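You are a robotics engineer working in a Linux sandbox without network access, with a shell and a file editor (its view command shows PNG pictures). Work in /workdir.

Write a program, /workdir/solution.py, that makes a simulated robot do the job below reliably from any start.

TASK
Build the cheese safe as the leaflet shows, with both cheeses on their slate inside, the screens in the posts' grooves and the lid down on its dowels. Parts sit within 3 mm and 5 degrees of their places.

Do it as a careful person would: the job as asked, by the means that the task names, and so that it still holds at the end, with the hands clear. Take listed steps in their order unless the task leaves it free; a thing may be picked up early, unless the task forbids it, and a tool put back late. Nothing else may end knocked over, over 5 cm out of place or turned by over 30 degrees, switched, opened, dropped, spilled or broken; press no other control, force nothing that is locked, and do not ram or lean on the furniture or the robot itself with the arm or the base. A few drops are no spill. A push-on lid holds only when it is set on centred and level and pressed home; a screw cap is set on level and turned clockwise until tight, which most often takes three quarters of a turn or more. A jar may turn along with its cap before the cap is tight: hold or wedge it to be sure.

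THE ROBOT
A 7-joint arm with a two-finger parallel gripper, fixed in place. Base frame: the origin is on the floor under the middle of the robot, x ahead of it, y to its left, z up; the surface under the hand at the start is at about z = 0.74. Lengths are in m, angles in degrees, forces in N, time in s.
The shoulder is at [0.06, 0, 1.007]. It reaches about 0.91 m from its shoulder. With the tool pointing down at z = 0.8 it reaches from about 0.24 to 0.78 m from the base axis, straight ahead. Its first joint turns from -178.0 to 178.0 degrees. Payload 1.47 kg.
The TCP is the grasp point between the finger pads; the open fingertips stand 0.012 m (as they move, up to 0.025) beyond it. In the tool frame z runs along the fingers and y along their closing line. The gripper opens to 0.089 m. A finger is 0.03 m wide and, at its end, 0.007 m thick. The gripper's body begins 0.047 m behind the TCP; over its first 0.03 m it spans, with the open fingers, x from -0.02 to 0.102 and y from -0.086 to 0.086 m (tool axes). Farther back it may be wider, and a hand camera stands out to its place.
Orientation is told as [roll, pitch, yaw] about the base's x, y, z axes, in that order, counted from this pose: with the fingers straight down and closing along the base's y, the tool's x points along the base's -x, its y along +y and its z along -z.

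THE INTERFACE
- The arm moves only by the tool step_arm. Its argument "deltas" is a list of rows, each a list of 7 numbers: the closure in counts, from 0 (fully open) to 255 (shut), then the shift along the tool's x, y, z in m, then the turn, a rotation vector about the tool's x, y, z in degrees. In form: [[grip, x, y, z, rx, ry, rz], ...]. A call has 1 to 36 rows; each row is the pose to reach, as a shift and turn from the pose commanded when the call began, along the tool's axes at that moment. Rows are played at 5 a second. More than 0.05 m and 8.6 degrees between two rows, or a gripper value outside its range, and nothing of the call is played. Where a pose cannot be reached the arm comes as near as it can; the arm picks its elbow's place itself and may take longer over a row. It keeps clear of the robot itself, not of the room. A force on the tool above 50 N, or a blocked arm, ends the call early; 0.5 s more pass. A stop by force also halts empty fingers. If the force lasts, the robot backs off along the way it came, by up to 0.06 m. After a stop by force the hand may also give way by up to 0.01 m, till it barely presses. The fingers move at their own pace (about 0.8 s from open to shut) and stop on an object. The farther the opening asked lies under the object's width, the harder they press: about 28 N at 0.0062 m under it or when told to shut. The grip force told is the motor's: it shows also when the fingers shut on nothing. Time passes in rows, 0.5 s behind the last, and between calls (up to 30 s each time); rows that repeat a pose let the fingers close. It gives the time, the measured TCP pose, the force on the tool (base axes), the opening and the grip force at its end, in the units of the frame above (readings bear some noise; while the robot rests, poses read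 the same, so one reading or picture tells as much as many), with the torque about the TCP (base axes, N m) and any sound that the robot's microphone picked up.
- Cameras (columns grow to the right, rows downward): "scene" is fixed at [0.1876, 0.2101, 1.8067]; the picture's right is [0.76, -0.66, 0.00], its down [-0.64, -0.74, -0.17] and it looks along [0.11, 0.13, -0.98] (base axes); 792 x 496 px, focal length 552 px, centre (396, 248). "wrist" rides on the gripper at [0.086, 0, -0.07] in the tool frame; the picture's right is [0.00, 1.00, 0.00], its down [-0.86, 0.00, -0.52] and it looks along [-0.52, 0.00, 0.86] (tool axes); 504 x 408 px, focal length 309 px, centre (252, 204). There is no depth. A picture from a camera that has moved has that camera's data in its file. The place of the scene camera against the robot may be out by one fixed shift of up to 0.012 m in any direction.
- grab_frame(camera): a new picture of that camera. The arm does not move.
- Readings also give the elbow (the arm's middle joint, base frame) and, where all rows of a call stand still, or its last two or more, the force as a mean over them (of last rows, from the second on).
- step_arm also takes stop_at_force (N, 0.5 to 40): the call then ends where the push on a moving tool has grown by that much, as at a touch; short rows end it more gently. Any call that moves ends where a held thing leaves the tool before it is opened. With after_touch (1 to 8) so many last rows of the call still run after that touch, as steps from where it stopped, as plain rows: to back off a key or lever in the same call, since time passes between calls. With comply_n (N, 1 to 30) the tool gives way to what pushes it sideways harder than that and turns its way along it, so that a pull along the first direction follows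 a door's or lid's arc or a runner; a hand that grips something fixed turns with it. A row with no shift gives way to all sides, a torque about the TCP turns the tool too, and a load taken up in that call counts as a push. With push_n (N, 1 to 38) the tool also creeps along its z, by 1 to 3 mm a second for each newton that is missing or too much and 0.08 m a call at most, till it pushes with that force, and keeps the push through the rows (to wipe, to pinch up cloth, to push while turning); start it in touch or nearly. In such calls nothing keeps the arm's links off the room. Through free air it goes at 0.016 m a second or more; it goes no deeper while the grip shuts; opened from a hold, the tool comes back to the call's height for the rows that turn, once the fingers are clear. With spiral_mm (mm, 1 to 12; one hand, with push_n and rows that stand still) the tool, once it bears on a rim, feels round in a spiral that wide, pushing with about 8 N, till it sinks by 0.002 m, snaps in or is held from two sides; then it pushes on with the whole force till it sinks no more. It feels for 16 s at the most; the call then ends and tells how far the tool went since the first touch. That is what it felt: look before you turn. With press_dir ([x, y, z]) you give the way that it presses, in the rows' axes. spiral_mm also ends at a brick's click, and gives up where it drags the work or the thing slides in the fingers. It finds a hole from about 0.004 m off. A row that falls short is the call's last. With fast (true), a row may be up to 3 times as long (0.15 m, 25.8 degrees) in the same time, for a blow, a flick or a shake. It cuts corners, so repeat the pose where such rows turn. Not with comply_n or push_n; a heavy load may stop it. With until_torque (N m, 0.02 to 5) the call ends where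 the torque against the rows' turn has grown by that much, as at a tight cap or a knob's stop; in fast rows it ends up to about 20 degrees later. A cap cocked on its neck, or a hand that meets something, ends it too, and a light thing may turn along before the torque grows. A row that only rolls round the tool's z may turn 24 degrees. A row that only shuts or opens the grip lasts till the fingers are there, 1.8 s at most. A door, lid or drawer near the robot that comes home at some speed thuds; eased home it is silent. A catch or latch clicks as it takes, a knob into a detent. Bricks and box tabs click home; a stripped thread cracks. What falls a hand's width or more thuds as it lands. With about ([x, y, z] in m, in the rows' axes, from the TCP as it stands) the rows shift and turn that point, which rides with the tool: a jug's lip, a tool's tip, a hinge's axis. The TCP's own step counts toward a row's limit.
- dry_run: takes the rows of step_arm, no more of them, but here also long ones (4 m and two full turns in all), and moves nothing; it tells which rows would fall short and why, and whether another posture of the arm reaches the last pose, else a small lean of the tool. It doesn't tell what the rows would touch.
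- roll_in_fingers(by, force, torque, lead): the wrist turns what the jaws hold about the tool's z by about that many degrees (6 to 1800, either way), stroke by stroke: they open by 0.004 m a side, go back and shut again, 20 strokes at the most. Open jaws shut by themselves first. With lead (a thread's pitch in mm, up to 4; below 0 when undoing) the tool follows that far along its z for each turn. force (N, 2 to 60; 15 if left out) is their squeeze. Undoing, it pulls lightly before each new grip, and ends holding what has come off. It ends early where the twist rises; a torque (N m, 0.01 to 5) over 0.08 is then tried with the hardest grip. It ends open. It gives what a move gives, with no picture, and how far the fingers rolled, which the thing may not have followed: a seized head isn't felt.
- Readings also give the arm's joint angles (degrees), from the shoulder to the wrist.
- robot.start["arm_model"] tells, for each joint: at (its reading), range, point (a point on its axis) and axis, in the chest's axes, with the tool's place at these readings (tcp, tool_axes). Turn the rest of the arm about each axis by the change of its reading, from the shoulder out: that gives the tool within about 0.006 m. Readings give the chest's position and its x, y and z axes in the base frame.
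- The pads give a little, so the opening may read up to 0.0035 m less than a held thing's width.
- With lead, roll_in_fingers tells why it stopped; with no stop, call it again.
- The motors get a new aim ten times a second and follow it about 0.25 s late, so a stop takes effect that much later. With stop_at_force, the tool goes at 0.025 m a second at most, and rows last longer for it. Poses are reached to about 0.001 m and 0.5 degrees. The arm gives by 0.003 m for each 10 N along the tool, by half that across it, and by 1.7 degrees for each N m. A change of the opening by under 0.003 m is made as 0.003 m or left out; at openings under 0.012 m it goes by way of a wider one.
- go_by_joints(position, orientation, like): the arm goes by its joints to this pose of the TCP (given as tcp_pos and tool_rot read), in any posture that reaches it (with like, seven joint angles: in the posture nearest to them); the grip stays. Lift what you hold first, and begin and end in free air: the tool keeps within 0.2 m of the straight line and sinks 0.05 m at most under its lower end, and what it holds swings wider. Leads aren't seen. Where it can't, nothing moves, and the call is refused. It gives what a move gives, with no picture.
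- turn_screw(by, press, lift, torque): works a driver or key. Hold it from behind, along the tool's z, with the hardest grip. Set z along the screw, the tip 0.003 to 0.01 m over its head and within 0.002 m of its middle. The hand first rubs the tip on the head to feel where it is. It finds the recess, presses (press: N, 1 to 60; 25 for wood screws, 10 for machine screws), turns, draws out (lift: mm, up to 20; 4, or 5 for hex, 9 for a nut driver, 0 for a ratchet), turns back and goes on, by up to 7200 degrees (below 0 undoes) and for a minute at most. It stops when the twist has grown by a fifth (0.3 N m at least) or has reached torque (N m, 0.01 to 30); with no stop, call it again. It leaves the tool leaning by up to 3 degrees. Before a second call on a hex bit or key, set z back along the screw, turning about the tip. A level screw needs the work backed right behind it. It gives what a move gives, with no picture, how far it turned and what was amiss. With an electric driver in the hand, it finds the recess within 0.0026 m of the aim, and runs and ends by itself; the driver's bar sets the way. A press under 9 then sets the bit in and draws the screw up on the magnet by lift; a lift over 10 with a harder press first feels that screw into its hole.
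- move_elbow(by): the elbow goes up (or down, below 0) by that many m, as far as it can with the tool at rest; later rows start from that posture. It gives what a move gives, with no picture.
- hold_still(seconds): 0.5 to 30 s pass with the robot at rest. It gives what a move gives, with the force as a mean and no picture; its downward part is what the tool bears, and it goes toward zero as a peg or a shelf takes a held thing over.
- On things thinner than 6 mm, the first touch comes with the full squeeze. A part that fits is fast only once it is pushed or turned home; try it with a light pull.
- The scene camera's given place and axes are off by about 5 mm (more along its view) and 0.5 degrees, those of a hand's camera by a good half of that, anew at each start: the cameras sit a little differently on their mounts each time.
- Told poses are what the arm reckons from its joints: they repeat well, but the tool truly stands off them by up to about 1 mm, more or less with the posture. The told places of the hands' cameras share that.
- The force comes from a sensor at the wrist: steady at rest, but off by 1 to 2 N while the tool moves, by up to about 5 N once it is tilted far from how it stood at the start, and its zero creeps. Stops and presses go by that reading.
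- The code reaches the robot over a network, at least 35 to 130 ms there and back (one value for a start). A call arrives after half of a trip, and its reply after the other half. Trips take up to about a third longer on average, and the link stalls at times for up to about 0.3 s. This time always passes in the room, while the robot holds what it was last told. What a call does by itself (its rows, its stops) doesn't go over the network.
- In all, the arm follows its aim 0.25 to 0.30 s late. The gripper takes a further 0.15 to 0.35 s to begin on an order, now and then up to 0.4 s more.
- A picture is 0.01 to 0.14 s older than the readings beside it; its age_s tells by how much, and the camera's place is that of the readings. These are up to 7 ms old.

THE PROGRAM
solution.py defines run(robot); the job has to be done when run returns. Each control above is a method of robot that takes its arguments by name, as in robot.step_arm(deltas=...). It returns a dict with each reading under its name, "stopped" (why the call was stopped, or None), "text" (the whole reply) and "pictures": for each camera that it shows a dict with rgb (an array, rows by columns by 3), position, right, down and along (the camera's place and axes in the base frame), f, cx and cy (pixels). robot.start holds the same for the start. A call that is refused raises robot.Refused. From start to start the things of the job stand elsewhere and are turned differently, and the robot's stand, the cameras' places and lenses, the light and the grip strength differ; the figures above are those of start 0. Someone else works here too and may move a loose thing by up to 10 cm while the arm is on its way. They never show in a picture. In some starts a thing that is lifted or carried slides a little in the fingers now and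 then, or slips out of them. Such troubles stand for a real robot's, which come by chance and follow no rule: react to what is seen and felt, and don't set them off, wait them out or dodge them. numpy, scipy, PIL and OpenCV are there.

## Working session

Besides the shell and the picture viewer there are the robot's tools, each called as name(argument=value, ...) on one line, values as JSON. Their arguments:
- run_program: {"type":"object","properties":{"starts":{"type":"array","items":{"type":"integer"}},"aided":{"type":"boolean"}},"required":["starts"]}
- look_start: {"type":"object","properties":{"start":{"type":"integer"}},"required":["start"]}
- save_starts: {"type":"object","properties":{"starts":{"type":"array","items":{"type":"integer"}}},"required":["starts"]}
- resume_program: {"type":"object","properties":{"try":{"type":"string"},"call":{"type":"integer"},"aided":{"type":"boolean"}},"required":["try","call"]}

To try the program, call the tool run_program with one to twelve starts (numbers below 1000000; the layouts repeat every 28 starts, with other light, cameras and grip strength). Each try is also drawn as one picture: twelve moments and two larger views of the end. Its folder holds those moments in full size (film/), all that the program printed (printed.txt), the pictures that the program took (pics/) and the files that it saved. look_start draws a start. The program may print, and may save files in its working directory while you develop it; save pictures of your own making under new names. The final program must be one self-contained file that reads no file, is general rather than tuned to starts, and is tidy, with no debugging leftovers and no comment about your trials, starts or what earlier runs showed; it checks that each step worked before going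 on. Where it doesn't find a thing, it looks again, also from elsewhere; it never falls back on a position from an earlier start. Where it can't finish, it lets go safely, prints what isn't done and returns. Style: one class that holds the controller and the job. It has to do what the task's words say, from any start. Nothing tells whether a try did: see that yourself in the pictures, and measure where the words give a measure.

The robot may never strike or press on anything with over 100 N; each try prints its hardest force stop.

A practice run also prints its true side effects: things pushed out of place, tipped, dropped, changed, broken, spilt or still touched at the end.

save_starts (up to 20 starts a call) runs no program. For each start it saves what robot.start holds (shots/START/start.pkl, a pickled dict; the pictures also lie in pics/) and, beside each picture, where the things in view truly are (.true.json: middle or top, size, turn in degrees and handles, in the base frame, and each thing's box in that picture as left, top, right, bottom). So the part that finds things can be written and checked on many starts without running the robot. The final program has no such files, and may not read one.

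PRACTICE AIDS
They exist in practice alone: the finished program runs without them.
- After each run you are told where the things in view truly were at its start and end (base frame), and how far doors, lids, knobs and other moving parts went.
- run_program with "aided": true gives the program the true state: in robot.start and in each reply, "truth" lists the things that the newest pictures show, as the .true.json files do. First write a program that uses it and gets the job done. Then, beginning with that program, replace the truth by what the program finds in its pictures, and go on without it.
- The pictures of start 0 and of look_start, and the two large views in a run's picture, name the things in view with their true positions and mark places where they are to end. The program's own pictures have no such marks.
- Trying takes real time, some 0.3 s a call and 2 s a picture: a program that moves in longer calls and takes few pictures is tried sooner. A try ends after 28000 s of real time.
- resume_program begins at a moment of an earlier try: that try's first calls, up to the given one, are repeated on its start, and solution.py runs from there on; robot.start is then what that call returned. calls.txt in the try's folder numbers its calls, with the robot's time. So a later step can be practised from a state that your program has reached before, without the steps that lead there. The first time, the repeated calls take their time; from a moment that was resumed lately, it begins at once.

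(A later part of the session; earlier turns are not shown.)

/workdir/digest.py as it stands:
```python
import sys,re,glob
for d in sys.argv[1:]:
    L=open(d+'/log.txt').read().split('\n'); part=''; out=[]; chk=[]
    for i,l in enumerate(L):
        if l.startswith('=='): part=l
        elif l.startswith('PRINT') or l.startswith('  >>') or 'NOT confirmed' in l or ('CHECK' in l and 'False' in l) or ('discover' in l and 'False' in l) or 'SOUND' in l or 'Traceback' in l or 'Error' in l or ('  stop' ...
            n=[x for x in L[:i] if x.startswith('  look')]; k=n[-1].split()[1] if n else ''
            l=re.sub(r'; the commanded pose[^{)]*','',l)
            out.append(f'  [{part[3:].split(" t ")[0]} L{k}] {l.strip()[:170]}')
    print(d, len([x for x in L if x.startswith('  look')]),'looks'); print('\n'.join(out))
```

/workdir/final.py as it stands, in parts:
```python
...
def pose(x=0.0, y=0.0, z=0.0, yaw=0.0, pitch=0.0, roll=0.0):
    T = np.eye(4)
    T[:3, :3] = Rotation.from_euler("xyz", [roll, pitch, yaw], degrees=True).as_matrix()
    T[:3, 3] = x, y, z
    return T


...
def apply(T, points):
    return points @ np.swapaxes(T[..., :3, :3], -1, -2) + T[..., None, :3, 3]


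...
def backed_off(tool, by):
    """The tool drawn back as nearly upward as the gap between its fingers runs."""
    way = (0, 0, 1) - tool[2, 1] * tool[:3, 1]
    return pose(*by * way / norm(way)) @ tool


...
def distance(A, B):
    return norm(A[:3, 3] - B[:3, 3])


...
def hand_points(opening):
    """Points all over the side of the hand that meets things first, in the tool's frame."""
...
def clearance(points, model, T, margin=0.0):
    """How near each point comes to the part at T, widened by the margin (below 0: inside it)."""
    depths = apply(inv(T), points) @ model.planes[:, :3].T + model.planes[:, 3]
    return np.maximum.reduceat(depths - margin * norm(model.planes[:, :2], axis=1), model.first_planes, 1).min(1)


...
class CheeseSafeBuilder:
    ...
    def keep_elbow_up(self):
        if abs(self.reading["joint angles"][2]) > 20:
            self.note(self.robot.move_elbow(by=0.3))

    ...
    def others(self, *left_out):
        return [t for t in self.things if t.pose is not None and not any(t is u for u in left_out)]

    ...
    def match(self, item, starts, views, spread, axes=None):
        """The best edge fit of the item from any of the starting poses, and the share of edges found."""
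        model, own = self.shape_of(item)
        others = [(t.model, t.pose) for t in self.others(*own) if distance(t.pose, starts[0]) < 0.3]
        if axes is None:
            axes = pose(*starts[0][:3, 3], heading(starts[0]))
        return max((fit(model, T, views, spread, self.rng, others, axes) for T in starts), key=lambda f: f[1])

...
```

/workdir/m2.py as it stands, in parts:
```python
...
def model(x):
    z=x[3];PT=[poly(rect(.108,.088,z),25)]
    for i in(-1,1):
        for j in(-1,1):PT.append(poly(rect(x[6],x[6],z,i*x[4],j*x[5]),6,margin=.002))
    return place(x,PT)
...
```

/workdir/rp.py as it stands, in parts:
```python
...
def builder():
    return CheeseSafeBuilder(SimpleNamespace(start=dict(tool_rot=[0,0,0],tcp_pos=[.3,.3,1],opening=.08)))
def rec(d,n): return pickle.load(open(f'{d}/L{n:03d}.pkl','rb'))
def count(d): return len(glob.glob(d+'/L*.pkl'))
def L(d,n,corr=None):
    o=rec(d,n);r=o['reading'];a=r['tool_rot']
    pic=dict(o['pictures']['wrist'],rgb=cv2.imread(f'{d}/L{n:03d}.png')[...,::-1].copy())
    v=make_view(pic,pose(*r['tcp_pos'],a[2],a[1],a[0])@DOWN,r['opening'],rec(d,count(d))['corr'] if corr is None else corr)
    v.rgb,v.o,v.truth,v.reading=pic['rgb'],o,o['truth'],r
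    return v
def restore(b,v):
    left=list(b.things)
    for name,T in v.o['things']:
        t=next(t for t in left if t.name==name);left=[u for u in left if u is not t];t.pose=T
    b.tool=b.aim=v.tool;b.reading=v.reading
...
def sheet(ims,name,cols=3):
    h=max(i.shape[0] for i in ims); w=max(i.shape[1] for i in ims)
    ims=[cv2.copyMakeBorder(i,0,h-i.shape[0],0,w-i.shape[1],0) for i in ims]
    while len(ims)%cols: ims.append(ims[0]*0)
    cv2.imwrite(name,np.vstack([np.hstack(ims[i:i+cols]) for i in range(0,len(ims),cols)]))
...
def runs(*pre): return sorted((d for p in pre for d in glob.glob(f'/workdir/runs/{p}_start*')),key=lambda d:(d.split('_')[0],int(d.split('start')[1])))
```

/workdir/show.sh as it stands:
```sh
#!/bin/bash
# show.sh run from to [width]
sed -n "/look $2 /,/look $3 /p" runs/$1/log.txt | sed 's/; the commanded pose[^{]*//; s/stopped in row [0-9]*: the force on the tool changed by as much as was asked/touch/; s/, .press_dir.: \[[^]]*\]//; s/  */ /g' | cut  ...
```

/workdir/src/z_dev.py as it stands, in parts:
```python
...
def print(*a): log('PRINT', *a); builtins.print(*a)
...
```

run_program(starts=[24,25,26,27,0,1], aided=true)

```text
start 24: the program ran to its end; ended at 716 s after 390 calls; force stops 0; side effects: none; picture: runs/020_start24/film.png
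truly, at the start (base frame, m): cheese safe base middle [0.348, 0.405, 0.75], turned 17.0 degrees; grooved post middle [0.002, 0.578, 0.818], turned -47.0 degrees; grooved post middle [0.041, 0.535, 0.818], turned -47.0 degrees; grooved post middle [0.081, 0.493, 0.818], turned -47.0 degrees; grooved post middle [0.12, 0.45, 0.818], turned -47.0 degrees; short screen middle [0.202, 0.655, 0.805], turned -57.0 degrees; short screen middle [0.235, 0.677, 0.805], turned -57.0 degrees; long screen middle [0.268, 0.699, 0.805], turned -57.0 degrees; long screen middle [0.302, 0.721, 0.805], turned -57.0 degrees; cheese slate middle [0.41, 0.218, 0.775], turned 39.0 degrees; round cheese middle [0.481, -0.04, 0.755], turned -171.0 degrees; square cheese middle [0.464, 0.116, 0.753], turned -55.0 degrees; cheese safe lid middle [0.653, 0.243, 0.762], turned -143.0 degrees; post holder middle [0.061, 0.514, 0.75], turned -47.0 degrees; screen holder middle [0.252, 0.688, 0.754], turned -57.0 degrees
truly, at the end (base frame, m): cheese safe base middle [0.348, 0.405, 0.75], turned 17.0 degrees; grooved post middle [0.286, 0.318, 0.818], turned -163.0 degrees; grooved post middle [0.247, 0.442, 0.818], turned 17.0 degrees; grooved post middle [0.449, 0.369, 0.818], turned -73.0 degrees; grooved post middle [0.41, 0.493, 0.818], turned -162.0 degrees; long screen middle [0.368, 0.343, 0.817], turned -163.0 degrees; cheese safe lid middle [0.347, 0.406, 0.897], turned -163.0 degrees; cheese safe leaflet middle [0.578, 0.642, 0.873], turned -44.0 degrees
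slate: PRACTICE DROP; trying again
round cheese: it has moved; trying again
round cheese: PRACTICE DROP; trying again
square cheese: PRACTICE DROP; trying again
The cheese safe is built.

start 25: the program ran to its end; ended at 746 s after 410 calls; force stops 0; side effects: none; picture: runs/020_start25/film.png
truly, at the start (base frame, m): cheese safe base middle [0.411, 0.454, 0.75], turned -92.0 degrees; grooved post middle [0.047, 0.657, 0.818], turned -38.0 degrees; grooved post middle [0.093, 0.621, 0.818], turned -38.0 degrees; grooved post middle [0.139, 0.586, 0.818], turned -38.0 degrees; grooved post middle [0.185, 0.551, 0.818], turned -38.0 degrees; short screen middle [0.242, 0.64, 0.805], turned -33.0 degrees; short screen middle [0.264, 0.674, 0.805], turned -33.0 degrees; long screen middle [0.286, 0.707, 0.805], turned -33.0 degrees; long screen middle [0.308, 0.741, 0.805], turned -33.0 degrees; cheese slate middle [0.453, 0.156, 0.775], turned -59.0 degrees; round cheese middle [0.548, 0.334, 0.755], turned 50.0 degrees; square cheese middle [0.547, 0.057, 0.753], turned -91.0 degrees; cheese safe lid middle [0.666, 0.219, 0.762], turned 117.0 degrees; cheese safe leaflet middle [0.626, 0.667, 0.873], turned -46.0 degrees
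truly, at the end (base frame, m): cheese safe base middle [0.411, 0.454, 0.75], turned -92.0 degrees; grooved post middle [0.344, 0.371, 0.818], turned -2.0 degrees; grooved post middle [0.474, 0.367, 0.818], turned 178.0 degrees; grooved post middle [0.349, 0.541, 0.818], turned -92.0 degrees; grooved post middle [0.479, 0.537, 0.818], turned -1.0 degrees; cheese safe lid middle [0.412, 0.454, 0.897], turned -92.0 degrees; cheese safe leaflet middle [0.626, 0.667, 0.873], turned -46.0 degrees; screen holder middle [0.288, 0.711, 0.754], turned -33.0 degrees
slate: PRACTICE DROP; trying again
round cheese: PRACTICE DROP; trying again
square cheese: PRACTICE DROP; trying again
square cheese: the fingers met something; trying again
square cheese: the fingers met something; trying again
The cheese safe is built.

start 26: the program ran to its end; ended at 707 s after 372 calls; force stops 0; side effects: none; picture: runs/020_start26/film.png
truly, at the start (base frame, m): cheese safe base middle [0.416, 0.488, 0.75], turned 130.0 degrees; grooved post middle [-0.014, 0.569, 0.818], turned -52.0 degrees; grooved post middle [0.022, 0.524, 0.818], turned -52.0 degrees; grooved post middle [0.057, 0.478, 0.818], turned -52.0 degrees; grooved post middle [0.093, 0.432, 0.818], turned -52.0 degrees; short screen middle [0.101, 0.624, 0.805], turned -39.0 degrees; short screen middle [0.126, 0.656, 0.805], turned -39.0 degrees; long screen middle [0.151, 0.687, 0.805], turned -39.0 degrees; long screen middle [0.176, 0.718, 0.805], turned -39.0 degrees; cheese slate middle [0.313, 0.293, 0.775], turned -172.0 degrees; round cheese middle [0.518, 0.112, 0.755], turned 118.0 degrees; square cheese middle [0.447, 0.067, 0.753], turned -144.0 degrees; cheese safe lid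 middle [0.636, 0.3, 0.762], turned -150.0 degrees; post holder middle [0.04, 0.501, 0.75], turned -52.0 degrees; screen holder middle [0.139, 0.671, 0.754], turned -39.0 degrees
truly, at the end (base frame, m): cheese safe base middle [0.416, 0.488, 0.75], turned 130.0 degrees; grooved post middle [0.421, 0.381, 0.818], turned -52.0 degrees; grooved post middle [0.311, 0.511, 0.818], turned -140.0 degrees; grooved post middle [0.52, 0.464, 0.818], turned -50.0 degrees; grooved post middle [0.411, 0.595, 0.818], turned -51.0 degrees; short screen middle [0.471, 0.422, 0.817], turned -140.0 degrees; long screen middle [0.366, 0.446, 0.817], turned -50.0 degrees; cheese safe lid middle [0.416, 0.488, 0.897], turned -50.0 degrees; cheese safe leaflet middle [0.489, 0.718, 0.873], turned -40.0 degrees
slate: PRACTICE DROP; trying again
round cheese: PRACTICE DROP; trying again
square cheese: PRACTICE DROP; trying again
The cheese safe is built.

start 27: the program ran to its end; ended at 1004 s after 527 calls; force stops 0; side effects: none; picture: runs/020_start27/film.png
truly, at the start (base frame, m): cheese safe base middle [0.444, 0.266, 0.75], turned 35.0 degrees; grooved post middle [0.153, 0.501, 0.818], turned -61.0 degrees; grooved post middle [0.181, 0.45, 0.818], turned -61.0 degrees; grooved post middle [0.208, 0.399, 0.818], turned -61.0 degrees; grooved post middle [0.236, 0.348, 0.818], turned -61.0 degrees; short screen middle [0.323, 0.544, 0.805], turned -38.0 degrees; short screen middle [0.348, 0.575, 0.805], turned -38.0 degrees; long screen middle [0.372, 0.607, 0.805], turned -38.0 degrees; long screen middle [0.397, 0.639, 0.805], turned -38.0 degrees; cheese slate middle [0.479, 0.038, 0.775], turned -58.0 degrees; round cheese middle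 [0.371, 0.098, 0.755], turned 34.0 degrees; square cheese middle [0.53, -0.085, 0.753], turned -175.0 degrees; cheese safe lid middle [0.699, 0.07, 0.762], turned 22.0 degrees; post holder middle [0.195, 0.425, 0.75], turned -61.0 degrees; screen holder middle [0.36, 0.591, 0.754], turned -38.0 degrees
truly, at the end (base frame, m): cheese safe base middle [0.445, 0.267, 0.75], turned 35.0 degrees; grooved post middle [0.338, 0.271, 0.818], turned -55.0 degrees; grooved post middle [0.413, 0.165, 0.818], turned -55.0 degrees; grooved post middle [0.477, 0.369, 0.818], turned -54.0 degrees; grooved post middle [0.552, 0.263, 0.818], turned -55.0 degrees; long screen middle [0.483, 0.215, 0.817], turned 35.0 degrees; cheese safe lid middle [0.445, 0.268, 0.897], turned 35.0 degrees; cheese safe leaflet middle [0.73, 0.467, 0.873], turned -58.0 degrees
slate: PRACTICE DROP; trying again
round cheese: PRACTICE DROP; trying again
round cheese: it has moved; trying again
round cheese: it has moved; trying again
round cheese: it has moved; trying again
round cheese: it has moved; trying again
round cheese: it has moved; trying again
round cheese: it has moved; trying again
square cheese: PRACTICE DROP; trying again
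The cheese safe is built.

start 0: the program ran to its end; ended at 383 s after 184 calls; force stops 0; side effects: none; picture: runs/020_start0/film.png
truly, at the start (base frame, m): cheese safe base middle [0.383, 0.409, 0.75], turned 159.0 degrees; grooved post middle [0.017, 0.567, 0.818], turned -45.0 degrees; grooved post middle [0.058, 0.527, 0.818], turned -45.0 degrees; grooved post middle [0.099, 0.486, 0.818], turned -45.0 degrees; grooved post middle [0.14, 0.445, 0.818], turned -45.0 degrees; short screen middle [0.148, 0.592, 0.805], turned -48.0 degrees; short screen middle [0.178, 0.619, 0.805], turned -48.0 degrees; long screen middle [0.208, 0.645, 0.805], turned -48.0 degrees; long screen middle [0.237, 0.672, 0.805], turned -48.0 degrees; cheese slate middle [0.434, 0.145, 0.775], turned 33.0 degrees; round cheese middle [0.495, 0.008, 0.755], turned 113.0 degrees; square cheese middle [0.638, 0.083, 0.753], turned 57.0 degrees; cheese safe lid middle [0.599, 0.25, 0.762], turned -48.0 degrees; post holder middle [0.079, 0.506, 0.75], turned -45.0 degrees
truly, at the end (base frame, m): cheese safe base middle [0.383, 0.409, 0.75], turned 158.0 degrees; grooved post middle [0.28, 0.379, 0.818], turned -22.0 degrees; grooved post middle [0.438, 0.317, 0.818], turned -112.0 degrees; grooved post middle [0.327, 0.5, 0.818], turned -112.0 degrees; grooved post middle [0.486, 0.438, 0.818], turned -111.0 degrees; short screen middle [0.148, 0.592, 0.805], turned -48.0 degrees; short screen middle [0.178, 0.619, 0.805], turned -48.0 degrees; long screen middle [0.208, 0.645, 0.805], turned -48.0 degrees; long screen middle [0.237, 0.672, 0.805], turned -48.0 degrees; cheese slate middle [0.29, 0.243, 0.769], turned 51.0 degrees; round cheese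 middle [0.495, 0.008, 0.755], turned 113.0 degrees; square cheese middle [0.638, 0.083, 0.753], turned 57.0 degrees; cheese safe lid middle [0.599, 0.25, 0.762], turned -48.0 degrees
slate: PRACTICE DROP; trying again
Stopped: the slate is nowhere to be seen.
Not done: slate, round cheese, square cheese, short screen, long screen, lid

start 1: the program ran to its end; ended at 373 s after 181 calls; force stops 0; side effects: none; picture: runs/020_start1/film.png
truly, at the start (base frame, m): cheese safe base middle [0.317, 0.478, 0.75], turned -125.0 degrees; grooved post middle [-0.016, 0.6, 0.818], turned -43.0 degrees; grooved post middle [0.027, 0.561, 0.818], turned -43.0 degrees; grooved post middle [0.069, 0.522, 0.818], turned -43.0 degrees; grooved post middle [0.112, 0.482, 0.818], turned -43.0 degrees; short screen middle [0.053, 0.669, 0.805], turned -32.0 degrees; short screen middle [0.074, 0.703, 0.805], turned -32.0 degrees; long screen middle [0.095, 0.737, 0.805], turned -32.0 degrees; long screen middle [0.116, 0.771, 0.805], turned -32.0 degrees; cheese slate middle [0.378, 0.25, 0.775], turned -52.0 degrees; round cheese middle [0.598, 0.195, 0.755], turned 156.0 degrees; square cheese middle [0.478, 0.13, 0.753], turned 72.0 degrees; cheese safe lid middle [0.524, 0.343, 0.762], turned -39.0 degrees; post holder middle [0.048, 0.541, 0.75], turned -43.0 degrees; screen holder middle [0.084, 0.72, 0.754], turned -32.0 degrees
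truly, at the end (base frame, m): cheese safe base middle [0.317, 0.478, 0.75], turned -125.0 degrees; grooved post middle [0.322, 0.371, 0.818], turned -35.0 degrees; grooved post middle [0.215, 0.445, 0.818], turned -35.0 degrees; grooved post middle [0.419, 0.51, 0.818], turned -35.0 degrees; grooved post middle [0.312, 0.585, 0.818], turned -35.0 degrees; short screen middle [0.053, 0.669, 0.805], turned -32.0 degrees; short screen middle [0.074, 0.703, 0.805], turned -32.0 degrees; long screen middle [0.095, 0.737, 0.805], turned -32.0 degrees; long screen middle [0.116, 0.771, 0.805], turned -32.0 degrees; cheese slate middle [0.306, 0.475, 0.785], turned -8.0 degrees; round cheese middle [0.598, 0.195, 0.755], turned 156.0 degrees; square cheese middle [0.478, 0.13, 0.753], turned 72.0 degrees; cheese safe lid middle [0.524, 0.343, 0.762], turned -39.0 degrees
slate: PRACTICE DROP; trying again
Stopped: the slate is nowhere to be seen.
Not done: slate, round cheese, square cheese, short screen, long screen, lid
```

```bash
cd /workdir; python digest.py $(ls -dv runs/020_*) | grep -v "SOUND" | cut -c1-140; python - <<'EOF'
from rp import *
for d in runs('020'):
    last={}
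    print(d[-7:])
    for n in range(1,count(d)+1):
        o=rec(d,n)
        for t in o['truth']:
            if t['name'] in('round cheese','square cheese','cheese slate') and not (o['held'] and o['held'] in t['name']):
                k=last.get(t['name'])
                if k is not None and norm(np.subtract(k,t['centre']))>.0025: print('  ',n,t['name'],t['centre'],t['tilt'])
                last[t['name']]=t['centre']
EOF
```

```text
runs/020_start0 63 looks
  [post L31] NOT confirmed base [0.45]
  [post L32] NOT confirmed base [0.45]
  [slate L42] PRINT slate: PRACTICE DROP; trying again
  [slate L43] >> find slate
  [slate L46] discover slate False ([0.398, 0.378, 0.925], -36, 0, '| vs truth [107.9 135.3 191.3] yaw 2.8 tilt 134')
  [slate L56] discover slate False ([0.115, 0.148, 0.74], -90, 0, '| vs truth [-174.8  -95.2    6.5] yaw 38.9 tilt 134')
  [slate L63] discover slate False ([0.115, 0.148, 0.74], -90, 0, '| vs truth [-174.8  -95.2    6.5] yaw 38.9 tilt 134')
  [slate L63] PRINT Stopped: the slate is nowhere to be seen.
  [slate L63] PRINT Not done: slate, round cheese, square cheese, short screen, long screen, lid
runs/020_start1 61 looks
  [post L22] NOT confirmed base [0.45]
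  [post L23] NOT confirmed base [0.46]
  [post L28] NOT confirmed base [0.45]
  [post L29] NOT confirmed base [0.45]
  [slate L37] PRINT slate: PRACTICE DROP; trying again
  [slate L38] >> find slate
  [slate L41] discover slate False ([0.333, 0.446, 0.925], -139, 0, '| vs truth [ 27.5 -28.5 175.8] yaw -40.9 tilt 121')
  [slate L51] discover slate False ([0.117, 0.147, 0.74], 90, 0, '| vs truth [-189.4 -327.9   -9.5] yaw 8.3 tilt 121')
  [slate L61] discover slate False ([0.317, 0.065, 0.74], -130, 0, '| vs truth [  11.2 -410.4   -9.5] yaw -31.8 tilt 121')
  [slate L61] PRINT Stopped: the slate is nowhere to be seen.
  [slate L61] PRINT Not done: slate, round cheese, square cheese, short screen, long screen, lid
runs/020_start24 115 looks
  [post L23] NOT confirmed base [0.45]
  [post L24] NOT confirmed base [0.46]
  [post L29] NOT confirmed base [0.46]
  [slate L38] PRINT slate: PRACTICE DROP; trying again
  [slate L39] >> find slate
  [round cheese L54] NOT confirmed round cheese [0.27]
  [round cheese L54] PRINT round cheese: it has moved; trying again
  [round cheese L55] >> find round cheese
  [round cheese L60] PRINT round cheese: PRACTICE DROP; trying again
  [round cheese L61] >> find round cheese
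  [square cheese L71] PRINT square cheese: PRACTICE DROP; trying again
  [square cheese L72] >> find square cheese
  [long screen L99] >> bring_nearer long screen
  [lid L115] PRINT The cheese safe is built.
runs/020_start25 113 looks
  [post L16] NOT confirmed base [0.47]
  [post L22] NOT confirmed base [0.45]
  [post L30] NOT confirmed base [0.45]
  [post L31] NOT confirmed base [0.45]
  [slate L39] PRINT slate: PRACTICE DROP; trying again
  [slate L40] >> find slate
  [round cheese L53] PRINT round cheese: PRACTICE DROP; trying again
  [round cheese L54] >> find round cheese
  [square cheese L64] PRINT square cheese: PRACTICE DROP; trying again
  [square cheese L65] >> find square cheese
  [square cheese L69] PRINT square cheese: the fingers met something; trying again
  [square cheese L70] >> find square cheese
  [square cheese L74] PRINT square cheese: the fingers met something; trying again
  [square cheese L75] >> find square cheese
  [long screen L95] >> bring_nearer long screen
  [long screen L99] >> bring_nearer long screen
  [lid L113] PRINT The cheese safe is built.
runs/020_start26 108 looks
  [post L10] NOT confirmed base [0.45]
  [post L11] NOT confirmed base [0.45]
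  [post L16] NOT confirmed base [0.45]
  [post L17] NOT confirmed base [0.45]
  [post L29] NOT confirmed base [0.45]
  [post L30] NOT confirmed base [0.45]
  [slate L38] PRINT slate: PRACTICE DROP; trying again
  [slate L39] >> find slate
  [round cheese L52] PRINT round cheese: PRACTICE DROP; trying again
  [round cheese L53] >> find round cheese
  [square cheese L63] PRINT square cheese: PRACTICE DROP; trying again
  [square cheese L64] >> find square cheese
  [lid L108] PRINT The cheese safe is built.
runs/020_start27 159 looks
  [post L23] NOT confirmed base [0.45]
  [post L24] NOT confirmed base [0.45]
  [post L29] NOT confirmed base [0.45]
  [post L30] NOT confirmed base [0.45]
  [slate L38] PRINT slate: PRACTICE DROP; trying again
  [slate L39] >> find slate
  [round cheese L52] PRINT round cheese: PRACTICE DROP; trying again
  [round cheese L53] >> find round cheese
  [round cheese L58] NOT confirmed round cheese [0.22]
  [round cheese L58] PRINT round cheese: it has moved; trying again
  [round cheese L59] >> find round cheese
  [round cheese L63] NOT confirmed round cheese [0.21]
  [round cheese L63] >> find round cheese
  [round cheese L68] NOT confirmed round cheese [0.31]
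  [round cheese L68] PRINT round cheese: it has moved; trying again
  [round cheese L69] >> find round cheese
  [round cheese L73] NOT confirmed round cheese [0.34]
  [round cheese L73] >> find round cheese
  [round cheese L78] NOT confirmed round cheese [0.22]
  [round cheese L78] PRINT round cheese: it has moved; trying again
  [round cheese L79] >> find round cheese
  [round cheese L84] NOT confirmed round cheese [0.35]
  [round cheese L84] PRINT round cheese: it has moved; trying again
  [round cheese L85] >> find round cheese
  [round cheese L89] NOT confirmed round cheese [0.31]
  [round cheese L89] >> find round cheese
  [round cheese L93] NOT confirmed round cheese [0.31]
  [round cheese L93] >> find round cheese
  [round cheese L98] NOT confirmed round cheese [0.22]
  [round cheese L98] PRINT round cheese: it has moved; trying again
  [round cheese L99] >> find round cheese
  [round cheese L104] NOT confirmed round cheese [0.22]
  [round cheese L104] PRINT round cheese: it has moved; trying again
  [round cheese L105] >> find round cheese
  [round cheese L109] NOT confirmed round cheese [0.29]
  [round cheese L109] >> find round cheese
  [square cheese L119] PRINT square cheese: PRACTICE DROP; trying again
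  [square cheese L120] >> find square cheese
  [lid L159] PRINT The cheese safe is built.
_start0
   43 cheese slate [0.29, 0.243, 0.769] 134
_start1
   38 cheese slate [0.306, 0.475, 0.785] 121
start24
   39 cheese slate [0.372, 0.337, 0.795] 0
   49 cheese slate [0.349, 0.405, 0.795] 0
   54 round cheese [0.533, 0.008, 0.755] 0
   61 round cheese [0.313, 0.398, 0.781] 0
   69 round cheese [0.311, 0.394, 0.781] 0
   72 square cheese [0.457, 0.242, 0.753] 0
   80 square cheese [0.383, 0.416, 0.779] 0
start25
   40 cheese slate [0.463, 0.216, 0.775] 0
   48 cheese slate [0.412, 0.454, 0.795] 0
   54 round cheese [0.423, 0.493, 0.781] 0
   62 round cheese [0.412, 0.492, 0.781] 0
   65 square cheese [0.484, 0.322, 0.753] 0
   83 square cheese [0.411, 0.418, 0.779] 0
start26
   39 cheese slate [0.418, 0.487, 0.795] 0
   47 cheese slate [0.415, 0.488, 0.795] 0
   53 round cheese [0.446, 0.47, 0.781] 0
   61 round cheese [0.439, 0.459, 0.781] 0
   64 square cheese [0.467, 0.333, 0.761] 90
   72 square cheese [0.39, 0.518, 0.779] 0
start27
   39 cheese slate [0.486, 0.113, 0.787] 8
   47 cheese slate [0.443, 0.266, 0.795] 0
   53 round cheese [0.401, 0.199, 0.781] 160
   117 round cheese [0.413, 0.244, 0.781] 180
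   120 square cheese [0.544, 0.032, 0.753] 0
   128 square cheese [0.476, 0.288, 0.779] 0
```

```bash
cd /workdir && ./show.sh 020_start25 68 83 | grep -v "match"; ./show.sh 020_start27 56 64 | tail -32; ./show.sh 020_start26 67 73 | grep -v match
```

```text
 look 68 call 228 t=428.5 z=0.980 r=0.537 tw=93 tilt=0 J3=-24 open=0.0884 gf=0.0
 discover square cheese True ([0.484, 0.322, 0.74], 1, 0, '| vs truth [ 0.4 -0.3 -0.4] yaw 0.7 tilt 0')
 grasp tilt 12 effort 3.73 seat 1.64 stretch 0.428
 look 69 call 231 t=434.2 z=0.838 r=0.532 tw=127 tilt=12 J3=-27 open=0.0675 gf=0.0
 stop touch{'stop_at_force': 5} short [ 3. 0.4 15.7 -0.1 0.3 -0.2] F [0.0, 0.1, -0.5] open 0.0675 t 438.0 call 233
PRINT square cheese: the fingers met something; trying again
 let go; in base [129.6 75.3 0. ]
 grip 0.0680 -> 0.0675 0.0 F [0.0, 0.2, -0.9]
 look 70 call 239 t=447.8 z=1.110 r=0.535 tw=-0 tilt=28 J3=-21 open=0.0675 gf=0.1
 >> find square cheese
 look 71 call 242 t=451.6 z=1.110 r=0.493 tw=-0 tilt=28 J3=-23 open=0.0884 gf=0.0
 look 72 call 245 t=456.6 z=0.980 r=0.524 tw=-93 tilt=0 J3=-34 open=0.0884 gf=0.0
 look 73 call 249 t=464.8 z=0.980 r=0.525 tw=92 tilt=0 J3=-70 open=0.0884 gf=0.0
 discover square cheese True ([0.484, 0.323, 0.74], -177, 0, '| vs truth [ 0.1 0.6 -0.4] yaw 3.5 tilt 0')
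 grasp tilt 12 effort 3.93 seat 1.64 stretch 0.431
 look 74 call 252 t=470.6 z=0.837 r=0.533 tw=124 tilt=12 J3=-37 open=0.0675 gf=0.0
 stop touch{'stop_at_force': 5} short [ 2.9 -0.1 15.7 0.1 0.2 -0. ] F [0.0, -0.2, 0.1] open 0.0675 t 474.3 call 254
PRINT square cheese: the fingers met something; trying again
 let go; in base [129.8 75.3 0. ]
 grip 0.0680 -> 0.0675 0.0 F [0.0, -0.1, 0.0]
 look 75 call 260 t=484.6 z=1.110 r=0.536 tw=0 tilt=28 J3=-9 open=0.0675 gf=0.1
 >> find square cheese
 look 76 call 262 t=487.2 z=1.109 r=0.493 tw=0 tilt=28 J3=-16 open=0.0884 gf=0.2
 look 77 call 264 t=491.4 z=0.980 r=0.525 tw=-92 tilt=0 J3=-20 open=0.0884 gf=0.1
 look 78 call 268 t=499.6 z=0.980 r=0.524 tw=92 tilt=0 J3=-50 open=0.0884 gf=0.0
 discover square cheese True ([0.484, 0.322, 0.74], 3, 0, '| vs truth [ 0.3 0.2 -0.4] yaw 2.9 tilt 0')
 grasp tilt 24 effort 1.50 seat 5.04 stretch 0.409
 look 79 call 271 t=505.3 z=0.840 r=0.533 tw=124 tilt=24 J3=-40 open=0.0675 gf=0.2
 look 80 call 274 t=509.3 z=0.769 r=0.532 tw=126 tilt=24 J3=-33 open=0.0675 gf=0.0
 grip 0.0402 -> 0.042 5.7 F [0.7, -2.2, -0.6]
 look 81 call 279 t=517.7 z=0.880 r=0.545 tw=140 tilt=24 J3=-23 open=0.0416 gf=5.8
 HELD square cheese True [-11.8 0.2 -25.9] tilt 24.7 foot z 0.1118 T [0.03, -0.03, -0.01]
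 look 82 call 282 t=522.0 z=0.807 r=0.545 tw=141 tilt=25 J3=-20 open=0.0416 gf=6.0
 HELD square cheese True [-12.2 0.1 -25.8] tilt 24.9 foot z 0.0385 T [0.03, 0.01, 0.01]
 stop touch{'stop_at_force': 3} short [ 3.2 -0.1 6.3 -0. 0.1 0.1] F [-0.1, 0.2, -1.0] open 0.0416 t 524.8 call 284
 let go; in base [37.7 -0.1 25.5]
 grip 0.0680 -> 0.0684 0.1 F [-0.1, 0.0, -0.4]
 look 83 call 287 t=528.0 z=0.865 r=0.545 tw=141 tilt=25 J3=-23 open=0.0684 gf=0.1
 match round cheese q=0.94 moved [ 8.6 -4.1 -12.2 -6.9 -15.1 -26.4] | vs truth [-0.5 0.4 1.2] yaw 41.3 tilt 160
 discover round cheese True ([0.404, 0.202, 0.767], 42, 16, '| vs truth [-0.5 0.4 1.2] yaw 41.3 tilt 160')
 grasp tilt 12 effort 2.75 seat 2.99 stretch 0.243
 look 57 call 194 t=371.5 z=0.862 r=0.372 tw=76 tilt=22 J3=-11 open=0.068 gf=0.1
 match round cheese q=0.80 moved [-0.3 -0.5 0.1 0. -0. 0. ] | vs truth [-0.4 -0.2 1.2] yaw 41.4 tilt 160
 look 58 call 197 t=375.5 z=0.794 r=0.391 tw=77 tilt=22 J3=-8 open=0.068 gf=0.2
 match round cheese q=0.00 moved [ 0. -0. 0. -0. 0. 0.] | vs truth [-0.4 -0.1 1.2] yaw 41.4 tilt 160
 NOT confirmed round cheese [0.22]
PRINT round cheese: it has moved; trying again
 let go; in base [-69.6 -31.1 27.3]
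 grip 0.0680 -> 0.068 0.1 F [0.3, 0.5, 0.3]
 look 59 call 201 t=382.5 z=1.110 r=0.427 tw=0 tilt=28 J3=-29 open=0.068 gf=0.0
 match base q=0.95 moved [ 0.2 -0.1 0. 0. 0. -0. ] | vs truth [0.7 0.6 0. ] yaw -0.0 tilt 0
 >> find round cheese
 look 60 call 204 t=386.4 z=1.110 r=0.360 tw=-0 tilt=28 J3=-7 open=0.0888 gf=0.1
 look 61 call 206 t=390.6 z=0.980 r=0.392 tw=-90 tilt=0 J3=-28 open=0.0888 gf=0.0
 look 62 call 210 t=399.1 z=0.980 r=0.393 tw=90 tilt=0 J3=-15 open=0.0888 gf=0.1
 match round cheese q=0.01 moved [ 1.5 -1.5 -0. 0. 0. -0. ] | vs truth [-29.3 -98.5 -25.5] yaw 13.1 tilt 160
 match round cheese q=0.12 moved [-7.4 -8.2 0.2 0. 0. 0. ] | vs truth [10.3 34.8 0.7] yaw 34.0 tilt 160
 match round cheese q=0.77 moved [ 13.1 4.2 2.5 -1.2 -15.7 -24.2] | vs truth [-0.4 0.2 0.3] yaw 21.7 tilt 160
 match round cheese q=0.76 moved [ 2.2 -12.4 -1.4 -13.8 2.4 -24.3] | vs truth [-0.5 0.1 -0.3] yaw 19.6 tilt 160
 match round cheese q=0.64 moved [-8.1 2.5 0.8 4.7 -0.7 1.4] | vs truth [-1. -0.3 -0.7] yaw -18.4 tilt 160
 match round cheese q=0.64 moved [ 4.4 16. -3. 22.5 -14.8 -6.1] | vs truth [-0.2 -0.5 0.4] yaw 9.7 tilt 160
 match round cheese q=0.64 moved [-5.7 -9.4 5.2 2.5 16.8 6.6] | vs truth [-0.1 0.8 2.4] yaw 27.2 tilt 160
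 match round cheese q=0.70 moved [ -2.9 5.2 20.9 -175.3 -2.7 -36. ] | vs truth [-0.5 0.9 0.7] yaw 37.9 tilt 160
 discover round cheese True ([0.404, 0.201, 0.766], 23, 16, '| vs truth [-0.4 0.2 0.3] yaw 21.7 tilt 160')
 grasp tilt 12 effort 4.18 seat 2.99 stretch 0.239
 look 63 call 212 t=409.6 z=0.861 r=0.375 tw=66 tilt=23 J3=-3 open=0.068 gf=0.0
 match round cheese q=0.44 moved [ 0.5 1.1 -0.1 -0. -0. -0. ] | vs truth [-0.4 1.4 0.4] yaw 21.6 tilt 160
 NOT confirmed round cheese [0.21]
 >> find round cheese
 look 64 call 214 t=413.6 z=1.110 r=0.360 tw=0 tilt=28 J3=-21 open=0.0888 gf=0.1
 look 67 call 225 t=444.8 z=0.980 r=0.574 tw=93 tilt=0 J3=-20 open=0.0883 gf=0.0
 discover square cheese True ([0.463, 0.345, 0.761], -74, 89, '| vs truth [-0.3 -0.6 0. ] yaw -0.1 tilt 90')
 grasp tilt 24 effort 9.79 seat 5.03 stretch 0.427
 look 68 call 228 t=464.4 z=0.831 r=0.518 tw=-68 tilt=66 J3=-18 open=0.0675 gf=0.1
 stop touch{'stop_at_force': 5} short [-3.3 -1. 0.9 0.1 -0.3 0.3] F [-0.8, 1.2, 0.7] open 0.0675 t 468.8 call 230
 look 69 call 231 t=468.8 z=0.765 r=0.520 tw=-68 tilt=66 J3=-17 open=0.0675 gf=0.3
 grip 0.0402 -> 0.0419 5.7 F [-0.8, 0.5, 0.2]
 look 70 call 236 t=480.9 z=0.880 r=0.611 tw=107 tilt=24 J3=-19 open=0.0419 gf=5.3
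 HELD square cheese True [-10.5 -0.1 -28.2] tilt 25.7 foot z 0.1097 T [-0.07, -0.1, -0.02]
 look 71 call 239 t=485.3 z=0.808 r=0.613 tw=107 tilt=26 J3=-15 open=0.0419 gf=5.3
 HELD square cheese True [-10.5 0.1 -28.2] tilt 25.6 foot z 0.0376 T [-0.03, -0.11, -0.03]
 stop touch{'stop_at_force': 3} short [ 4.3 -0.1 8.6 -0.2 -0.3 -0.2] F [-1.5, -1.0, 1.2] open 0.0419 t 488.0 call 241
 let go; in base [38. 0.1 28.1]
 grip 0.0680 -> 0.0685 0.1 F [-0.6, 0.1, 0.2]
 look 72 call 244 t=491.1 z=0.868 r=0.612 tw=107 tilt=25 J3=-17 open=0.0685 gf=0.1
 CHECK 1 square cheese True [ 0.8 -0.1 0. 0. 0. -0.5]
 look 73 call 247 t=496.9 z=1.110 r=0.564 tw=-0 tilt=28 J3=-13 open=0.0883 gf=0.1
```

```bash
cd /workdir && python - <<'EOF'
from rp import *
ims=[]
for d,n in (('020_start0',45),('020_start0',46),('020_start1',40),('020_start1',41),('020_start27',57),('020_start25',69)):
    ims.append(L('runs/'+d,n).rgb[...,::-1].copy())
sheet(ims,'v/m.png',3)
EOF
```

```text
(no output)
```

View /workdir/v/m.png

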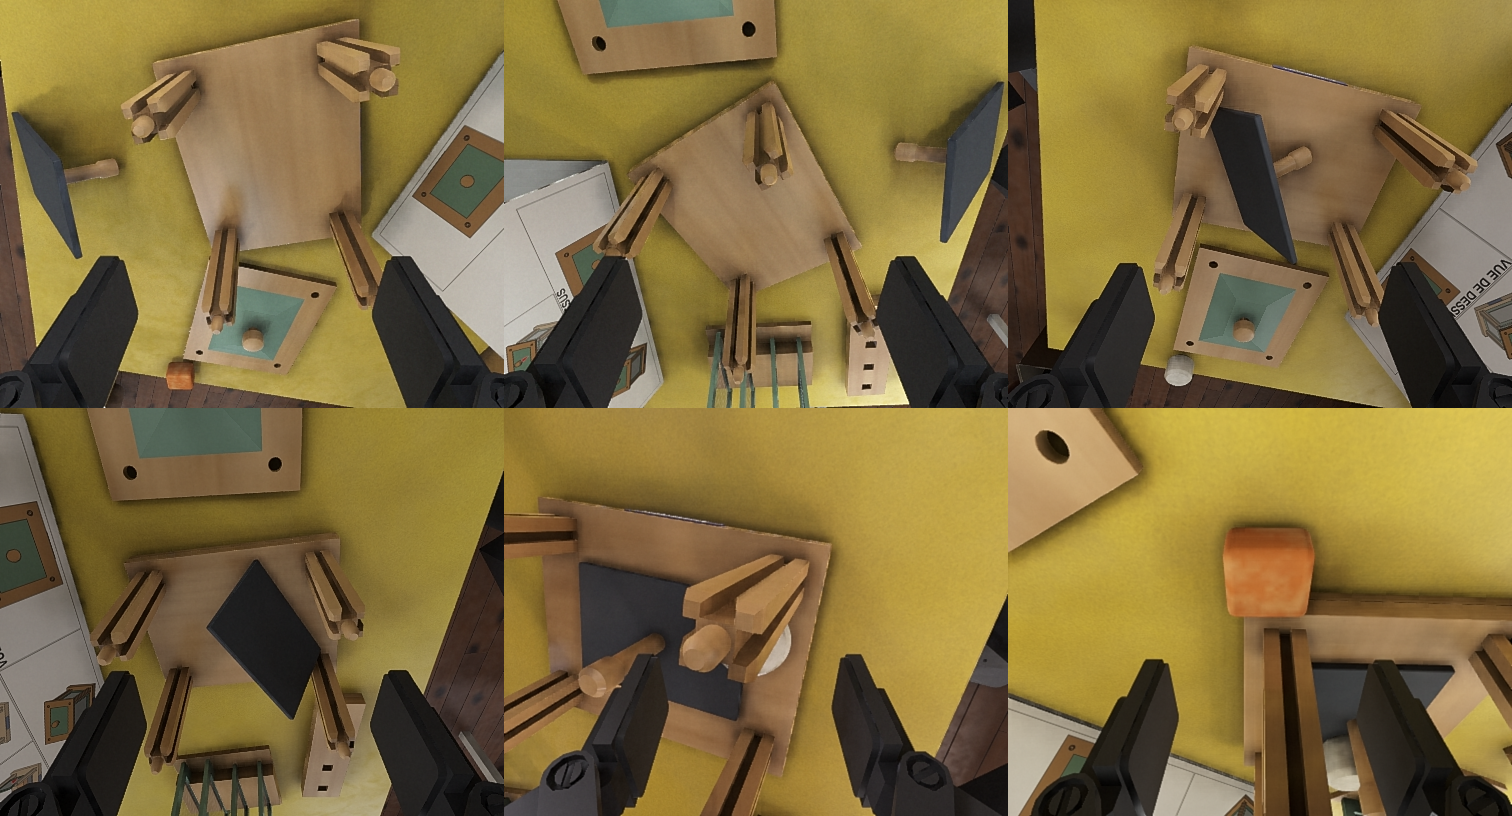

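```bash
cd /workdir && cat > w2.py <<'EOF'
from rp import *
for d,n,short,name in (('runs/020_start25',69,(3,0.4,15.7),'square cheese'),('runs/020_start25',74,(2.9,0,15.7),'square cheese'),('runs/019_start16',22,(25.4,0,46.6),'post'),('runs/020_start26',68,(-3.3,-1,.9),'square cheese')):
    v=L(d,n);b=builder();restore(b,v)
    T=backed_off(v.tool,-0.07)@pose(*-np.array(short)/1000)
    it=min((t for t in b.things if t.name==name),key=lambda t:distance(t.pose,T))
    print(d,n,v.reading['joint angles'])
    for t in b.others(it):
        p=apply(inv(T),apply(t.pose,t.model.points));p=p[p[:,2]<-.02]
        if len(p):
            k=np.argmin(norm(p[:,:2],axis=1))
            if norm(p[k,:2])<.13: print('  ',t.name,(p[k]*1000).round(),'room',clearance(apply(T,hand_points(it.opening)),t.model,t.pose).min().round(4), 'nearest to camera',(p[np.argmin(norm(p-(.086,0,-.07),axis=1))]*1000).round())
flip=pose(z=0.031,roll=180)
for d in runs('020'):
    for n in range(45,count(d)):
        o=rec(d,n);t=[t for t in o['truth'] if t['name']=='round cheese']
        if t and norm(np.subtract(t[0]['centre'],o['reading']['tcp_pos']))<.1:
            v=L(d,n);b=builder();restore(b,v);c=b.cheeses[0]
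            print(d[-7:],n,o['held'],t[0]['tilt'],[round(b.match(c,[T],[v],(.002,.002,.001,2,2,1))[1],2) for T in (c.pose,c.pose@flip)])
EOF
python w2.py
```

```text
runs/020_start25 69 [60.1, 19.9, -27.1, 118.3, 29.5, 40.7, 102.4]
   post [-39.  -1. -22.] room 0.004 nearest to camera [-43.  -1. -41.]
runs/020_start25 74 [68.6, 22.4, -36.6, 117.1, 35.1, 43.8, 95.7]
   post [-38.  -4. -23.] room 0.0029 nearest to camera [-42.  -4. -42.]
runs/019_start16 22 [47.9, 38.6, -10.8, 84.0, 24.4, 83.7, 29.3]
   short screen [-26. -53. -21.] room 0.0158 nearest to camera [-26. -53. -21.]
   short screen [  2. -63. -37.] room 0.004 nearest to camera [ 14. -65. -27.]
   long screen [ 39. -57. -61.] room 0.0169 nearest to camera [ 53. -58. -49.]
   long screen [ 72. -69. -80.] room 0.026 nearest to camera [ 81. -69. -66.]
runs/020_start26 68 [30.9, 30.4, -17.9, 118.2, 81.2, 77.2, -147.1]
   lid [-26.  34. -23.] room 0.0048 nearest to camera [-26.  34. -23.]
start24 53 None 0 [0.93, 0.91]
start24 54 None 0 [0.16, 0.14]
start24 59 None 0 [0.93, 0.93]
start24 60 None 0 [0.88, 0.75]
start24 65 None 0 [0.9, 0.9]
start24 66 None 0 [0.84, 0.85]
start24 67 round cheese 0 [0.87, 0.8]
start24 68 round cheese 0 [0.85, 0.76]
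start24 69 None 0 [0.92, 0.92]
start24 79 square cheese 0 [0.83, 0.79]
start25 52 None 0 [0.93, 0.93]
start25 53 None 0 [0.92, 0.75]
start25 58 None 0 [0.93, 0.93]
start25 59 None 0 [0.92, 0.78]
start25 60 round cheese 0 [0.88, 0.77]
start25 61 round cheese 0 [0.86, 0.75]
start25 62 None 0 [0.93, 0.93]
start25 82 square cheese 0 [0.64, 0.55]
start26 51 None 0 [0.93, 0.93]
start26 52 None 0 [0.89, 0.74]
start26 57 None 0 [0.89, 0.91]
start26 58 None 0 [0.87, 0.82]
start26 59 round cheese 0 [0.74, 0.74]
start26 60 round cheese 0 [0.81, 0.77]
start26 61 None 0 [0.88, 0.87]
start26 71 square cheese 0 [0.92, 0.75]
start27 51 None 0 [0.93, 0.93]
start27 52 None 0 [0.89, 0.81]
start27 57 None 160 [0.8, 0.8]
start27 58 None 160 [0.0, 0.0]
start27 63 None 160 [0.47, 0.71]
start27 67 None 160 [0.61, 0.69]
start27 68 None 160 [0.44, 0.44]
start27 73 None 160 [0.65, 0.6]
start27 77 None 160 [0.82, 0.82]
start27 78 None 160 [0.5, 0.5]
start27 83 None 160 [0.87, 0.86]
start27 84 None 160 [0.84, 0.82]
start27 89 None 160 [0.76, 0.79]
start27 93 None 160 [0.57, 0.62]
start27 97 None 160 [0.84, 0.81]
start27 98 None 160 [0.58, 0.56]
start27 103 None 160 [0.8, 0.8]
start27 104 None 160 [0.6, 0.6]
start27 109 None 160 [0.59, 0.56]
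start27 113 None 160 [0.84, 0.84]
start27 114 None 160 [0.79, 0.72]
start27 115 round cheese 176 [0.87, 0.85]
start27 116 round cheese 176 [0.85, 0.61]
start27 117 None 180 [0.92, 0.92]
start27 127 square cheese 180 [0.71, 0.82]
```

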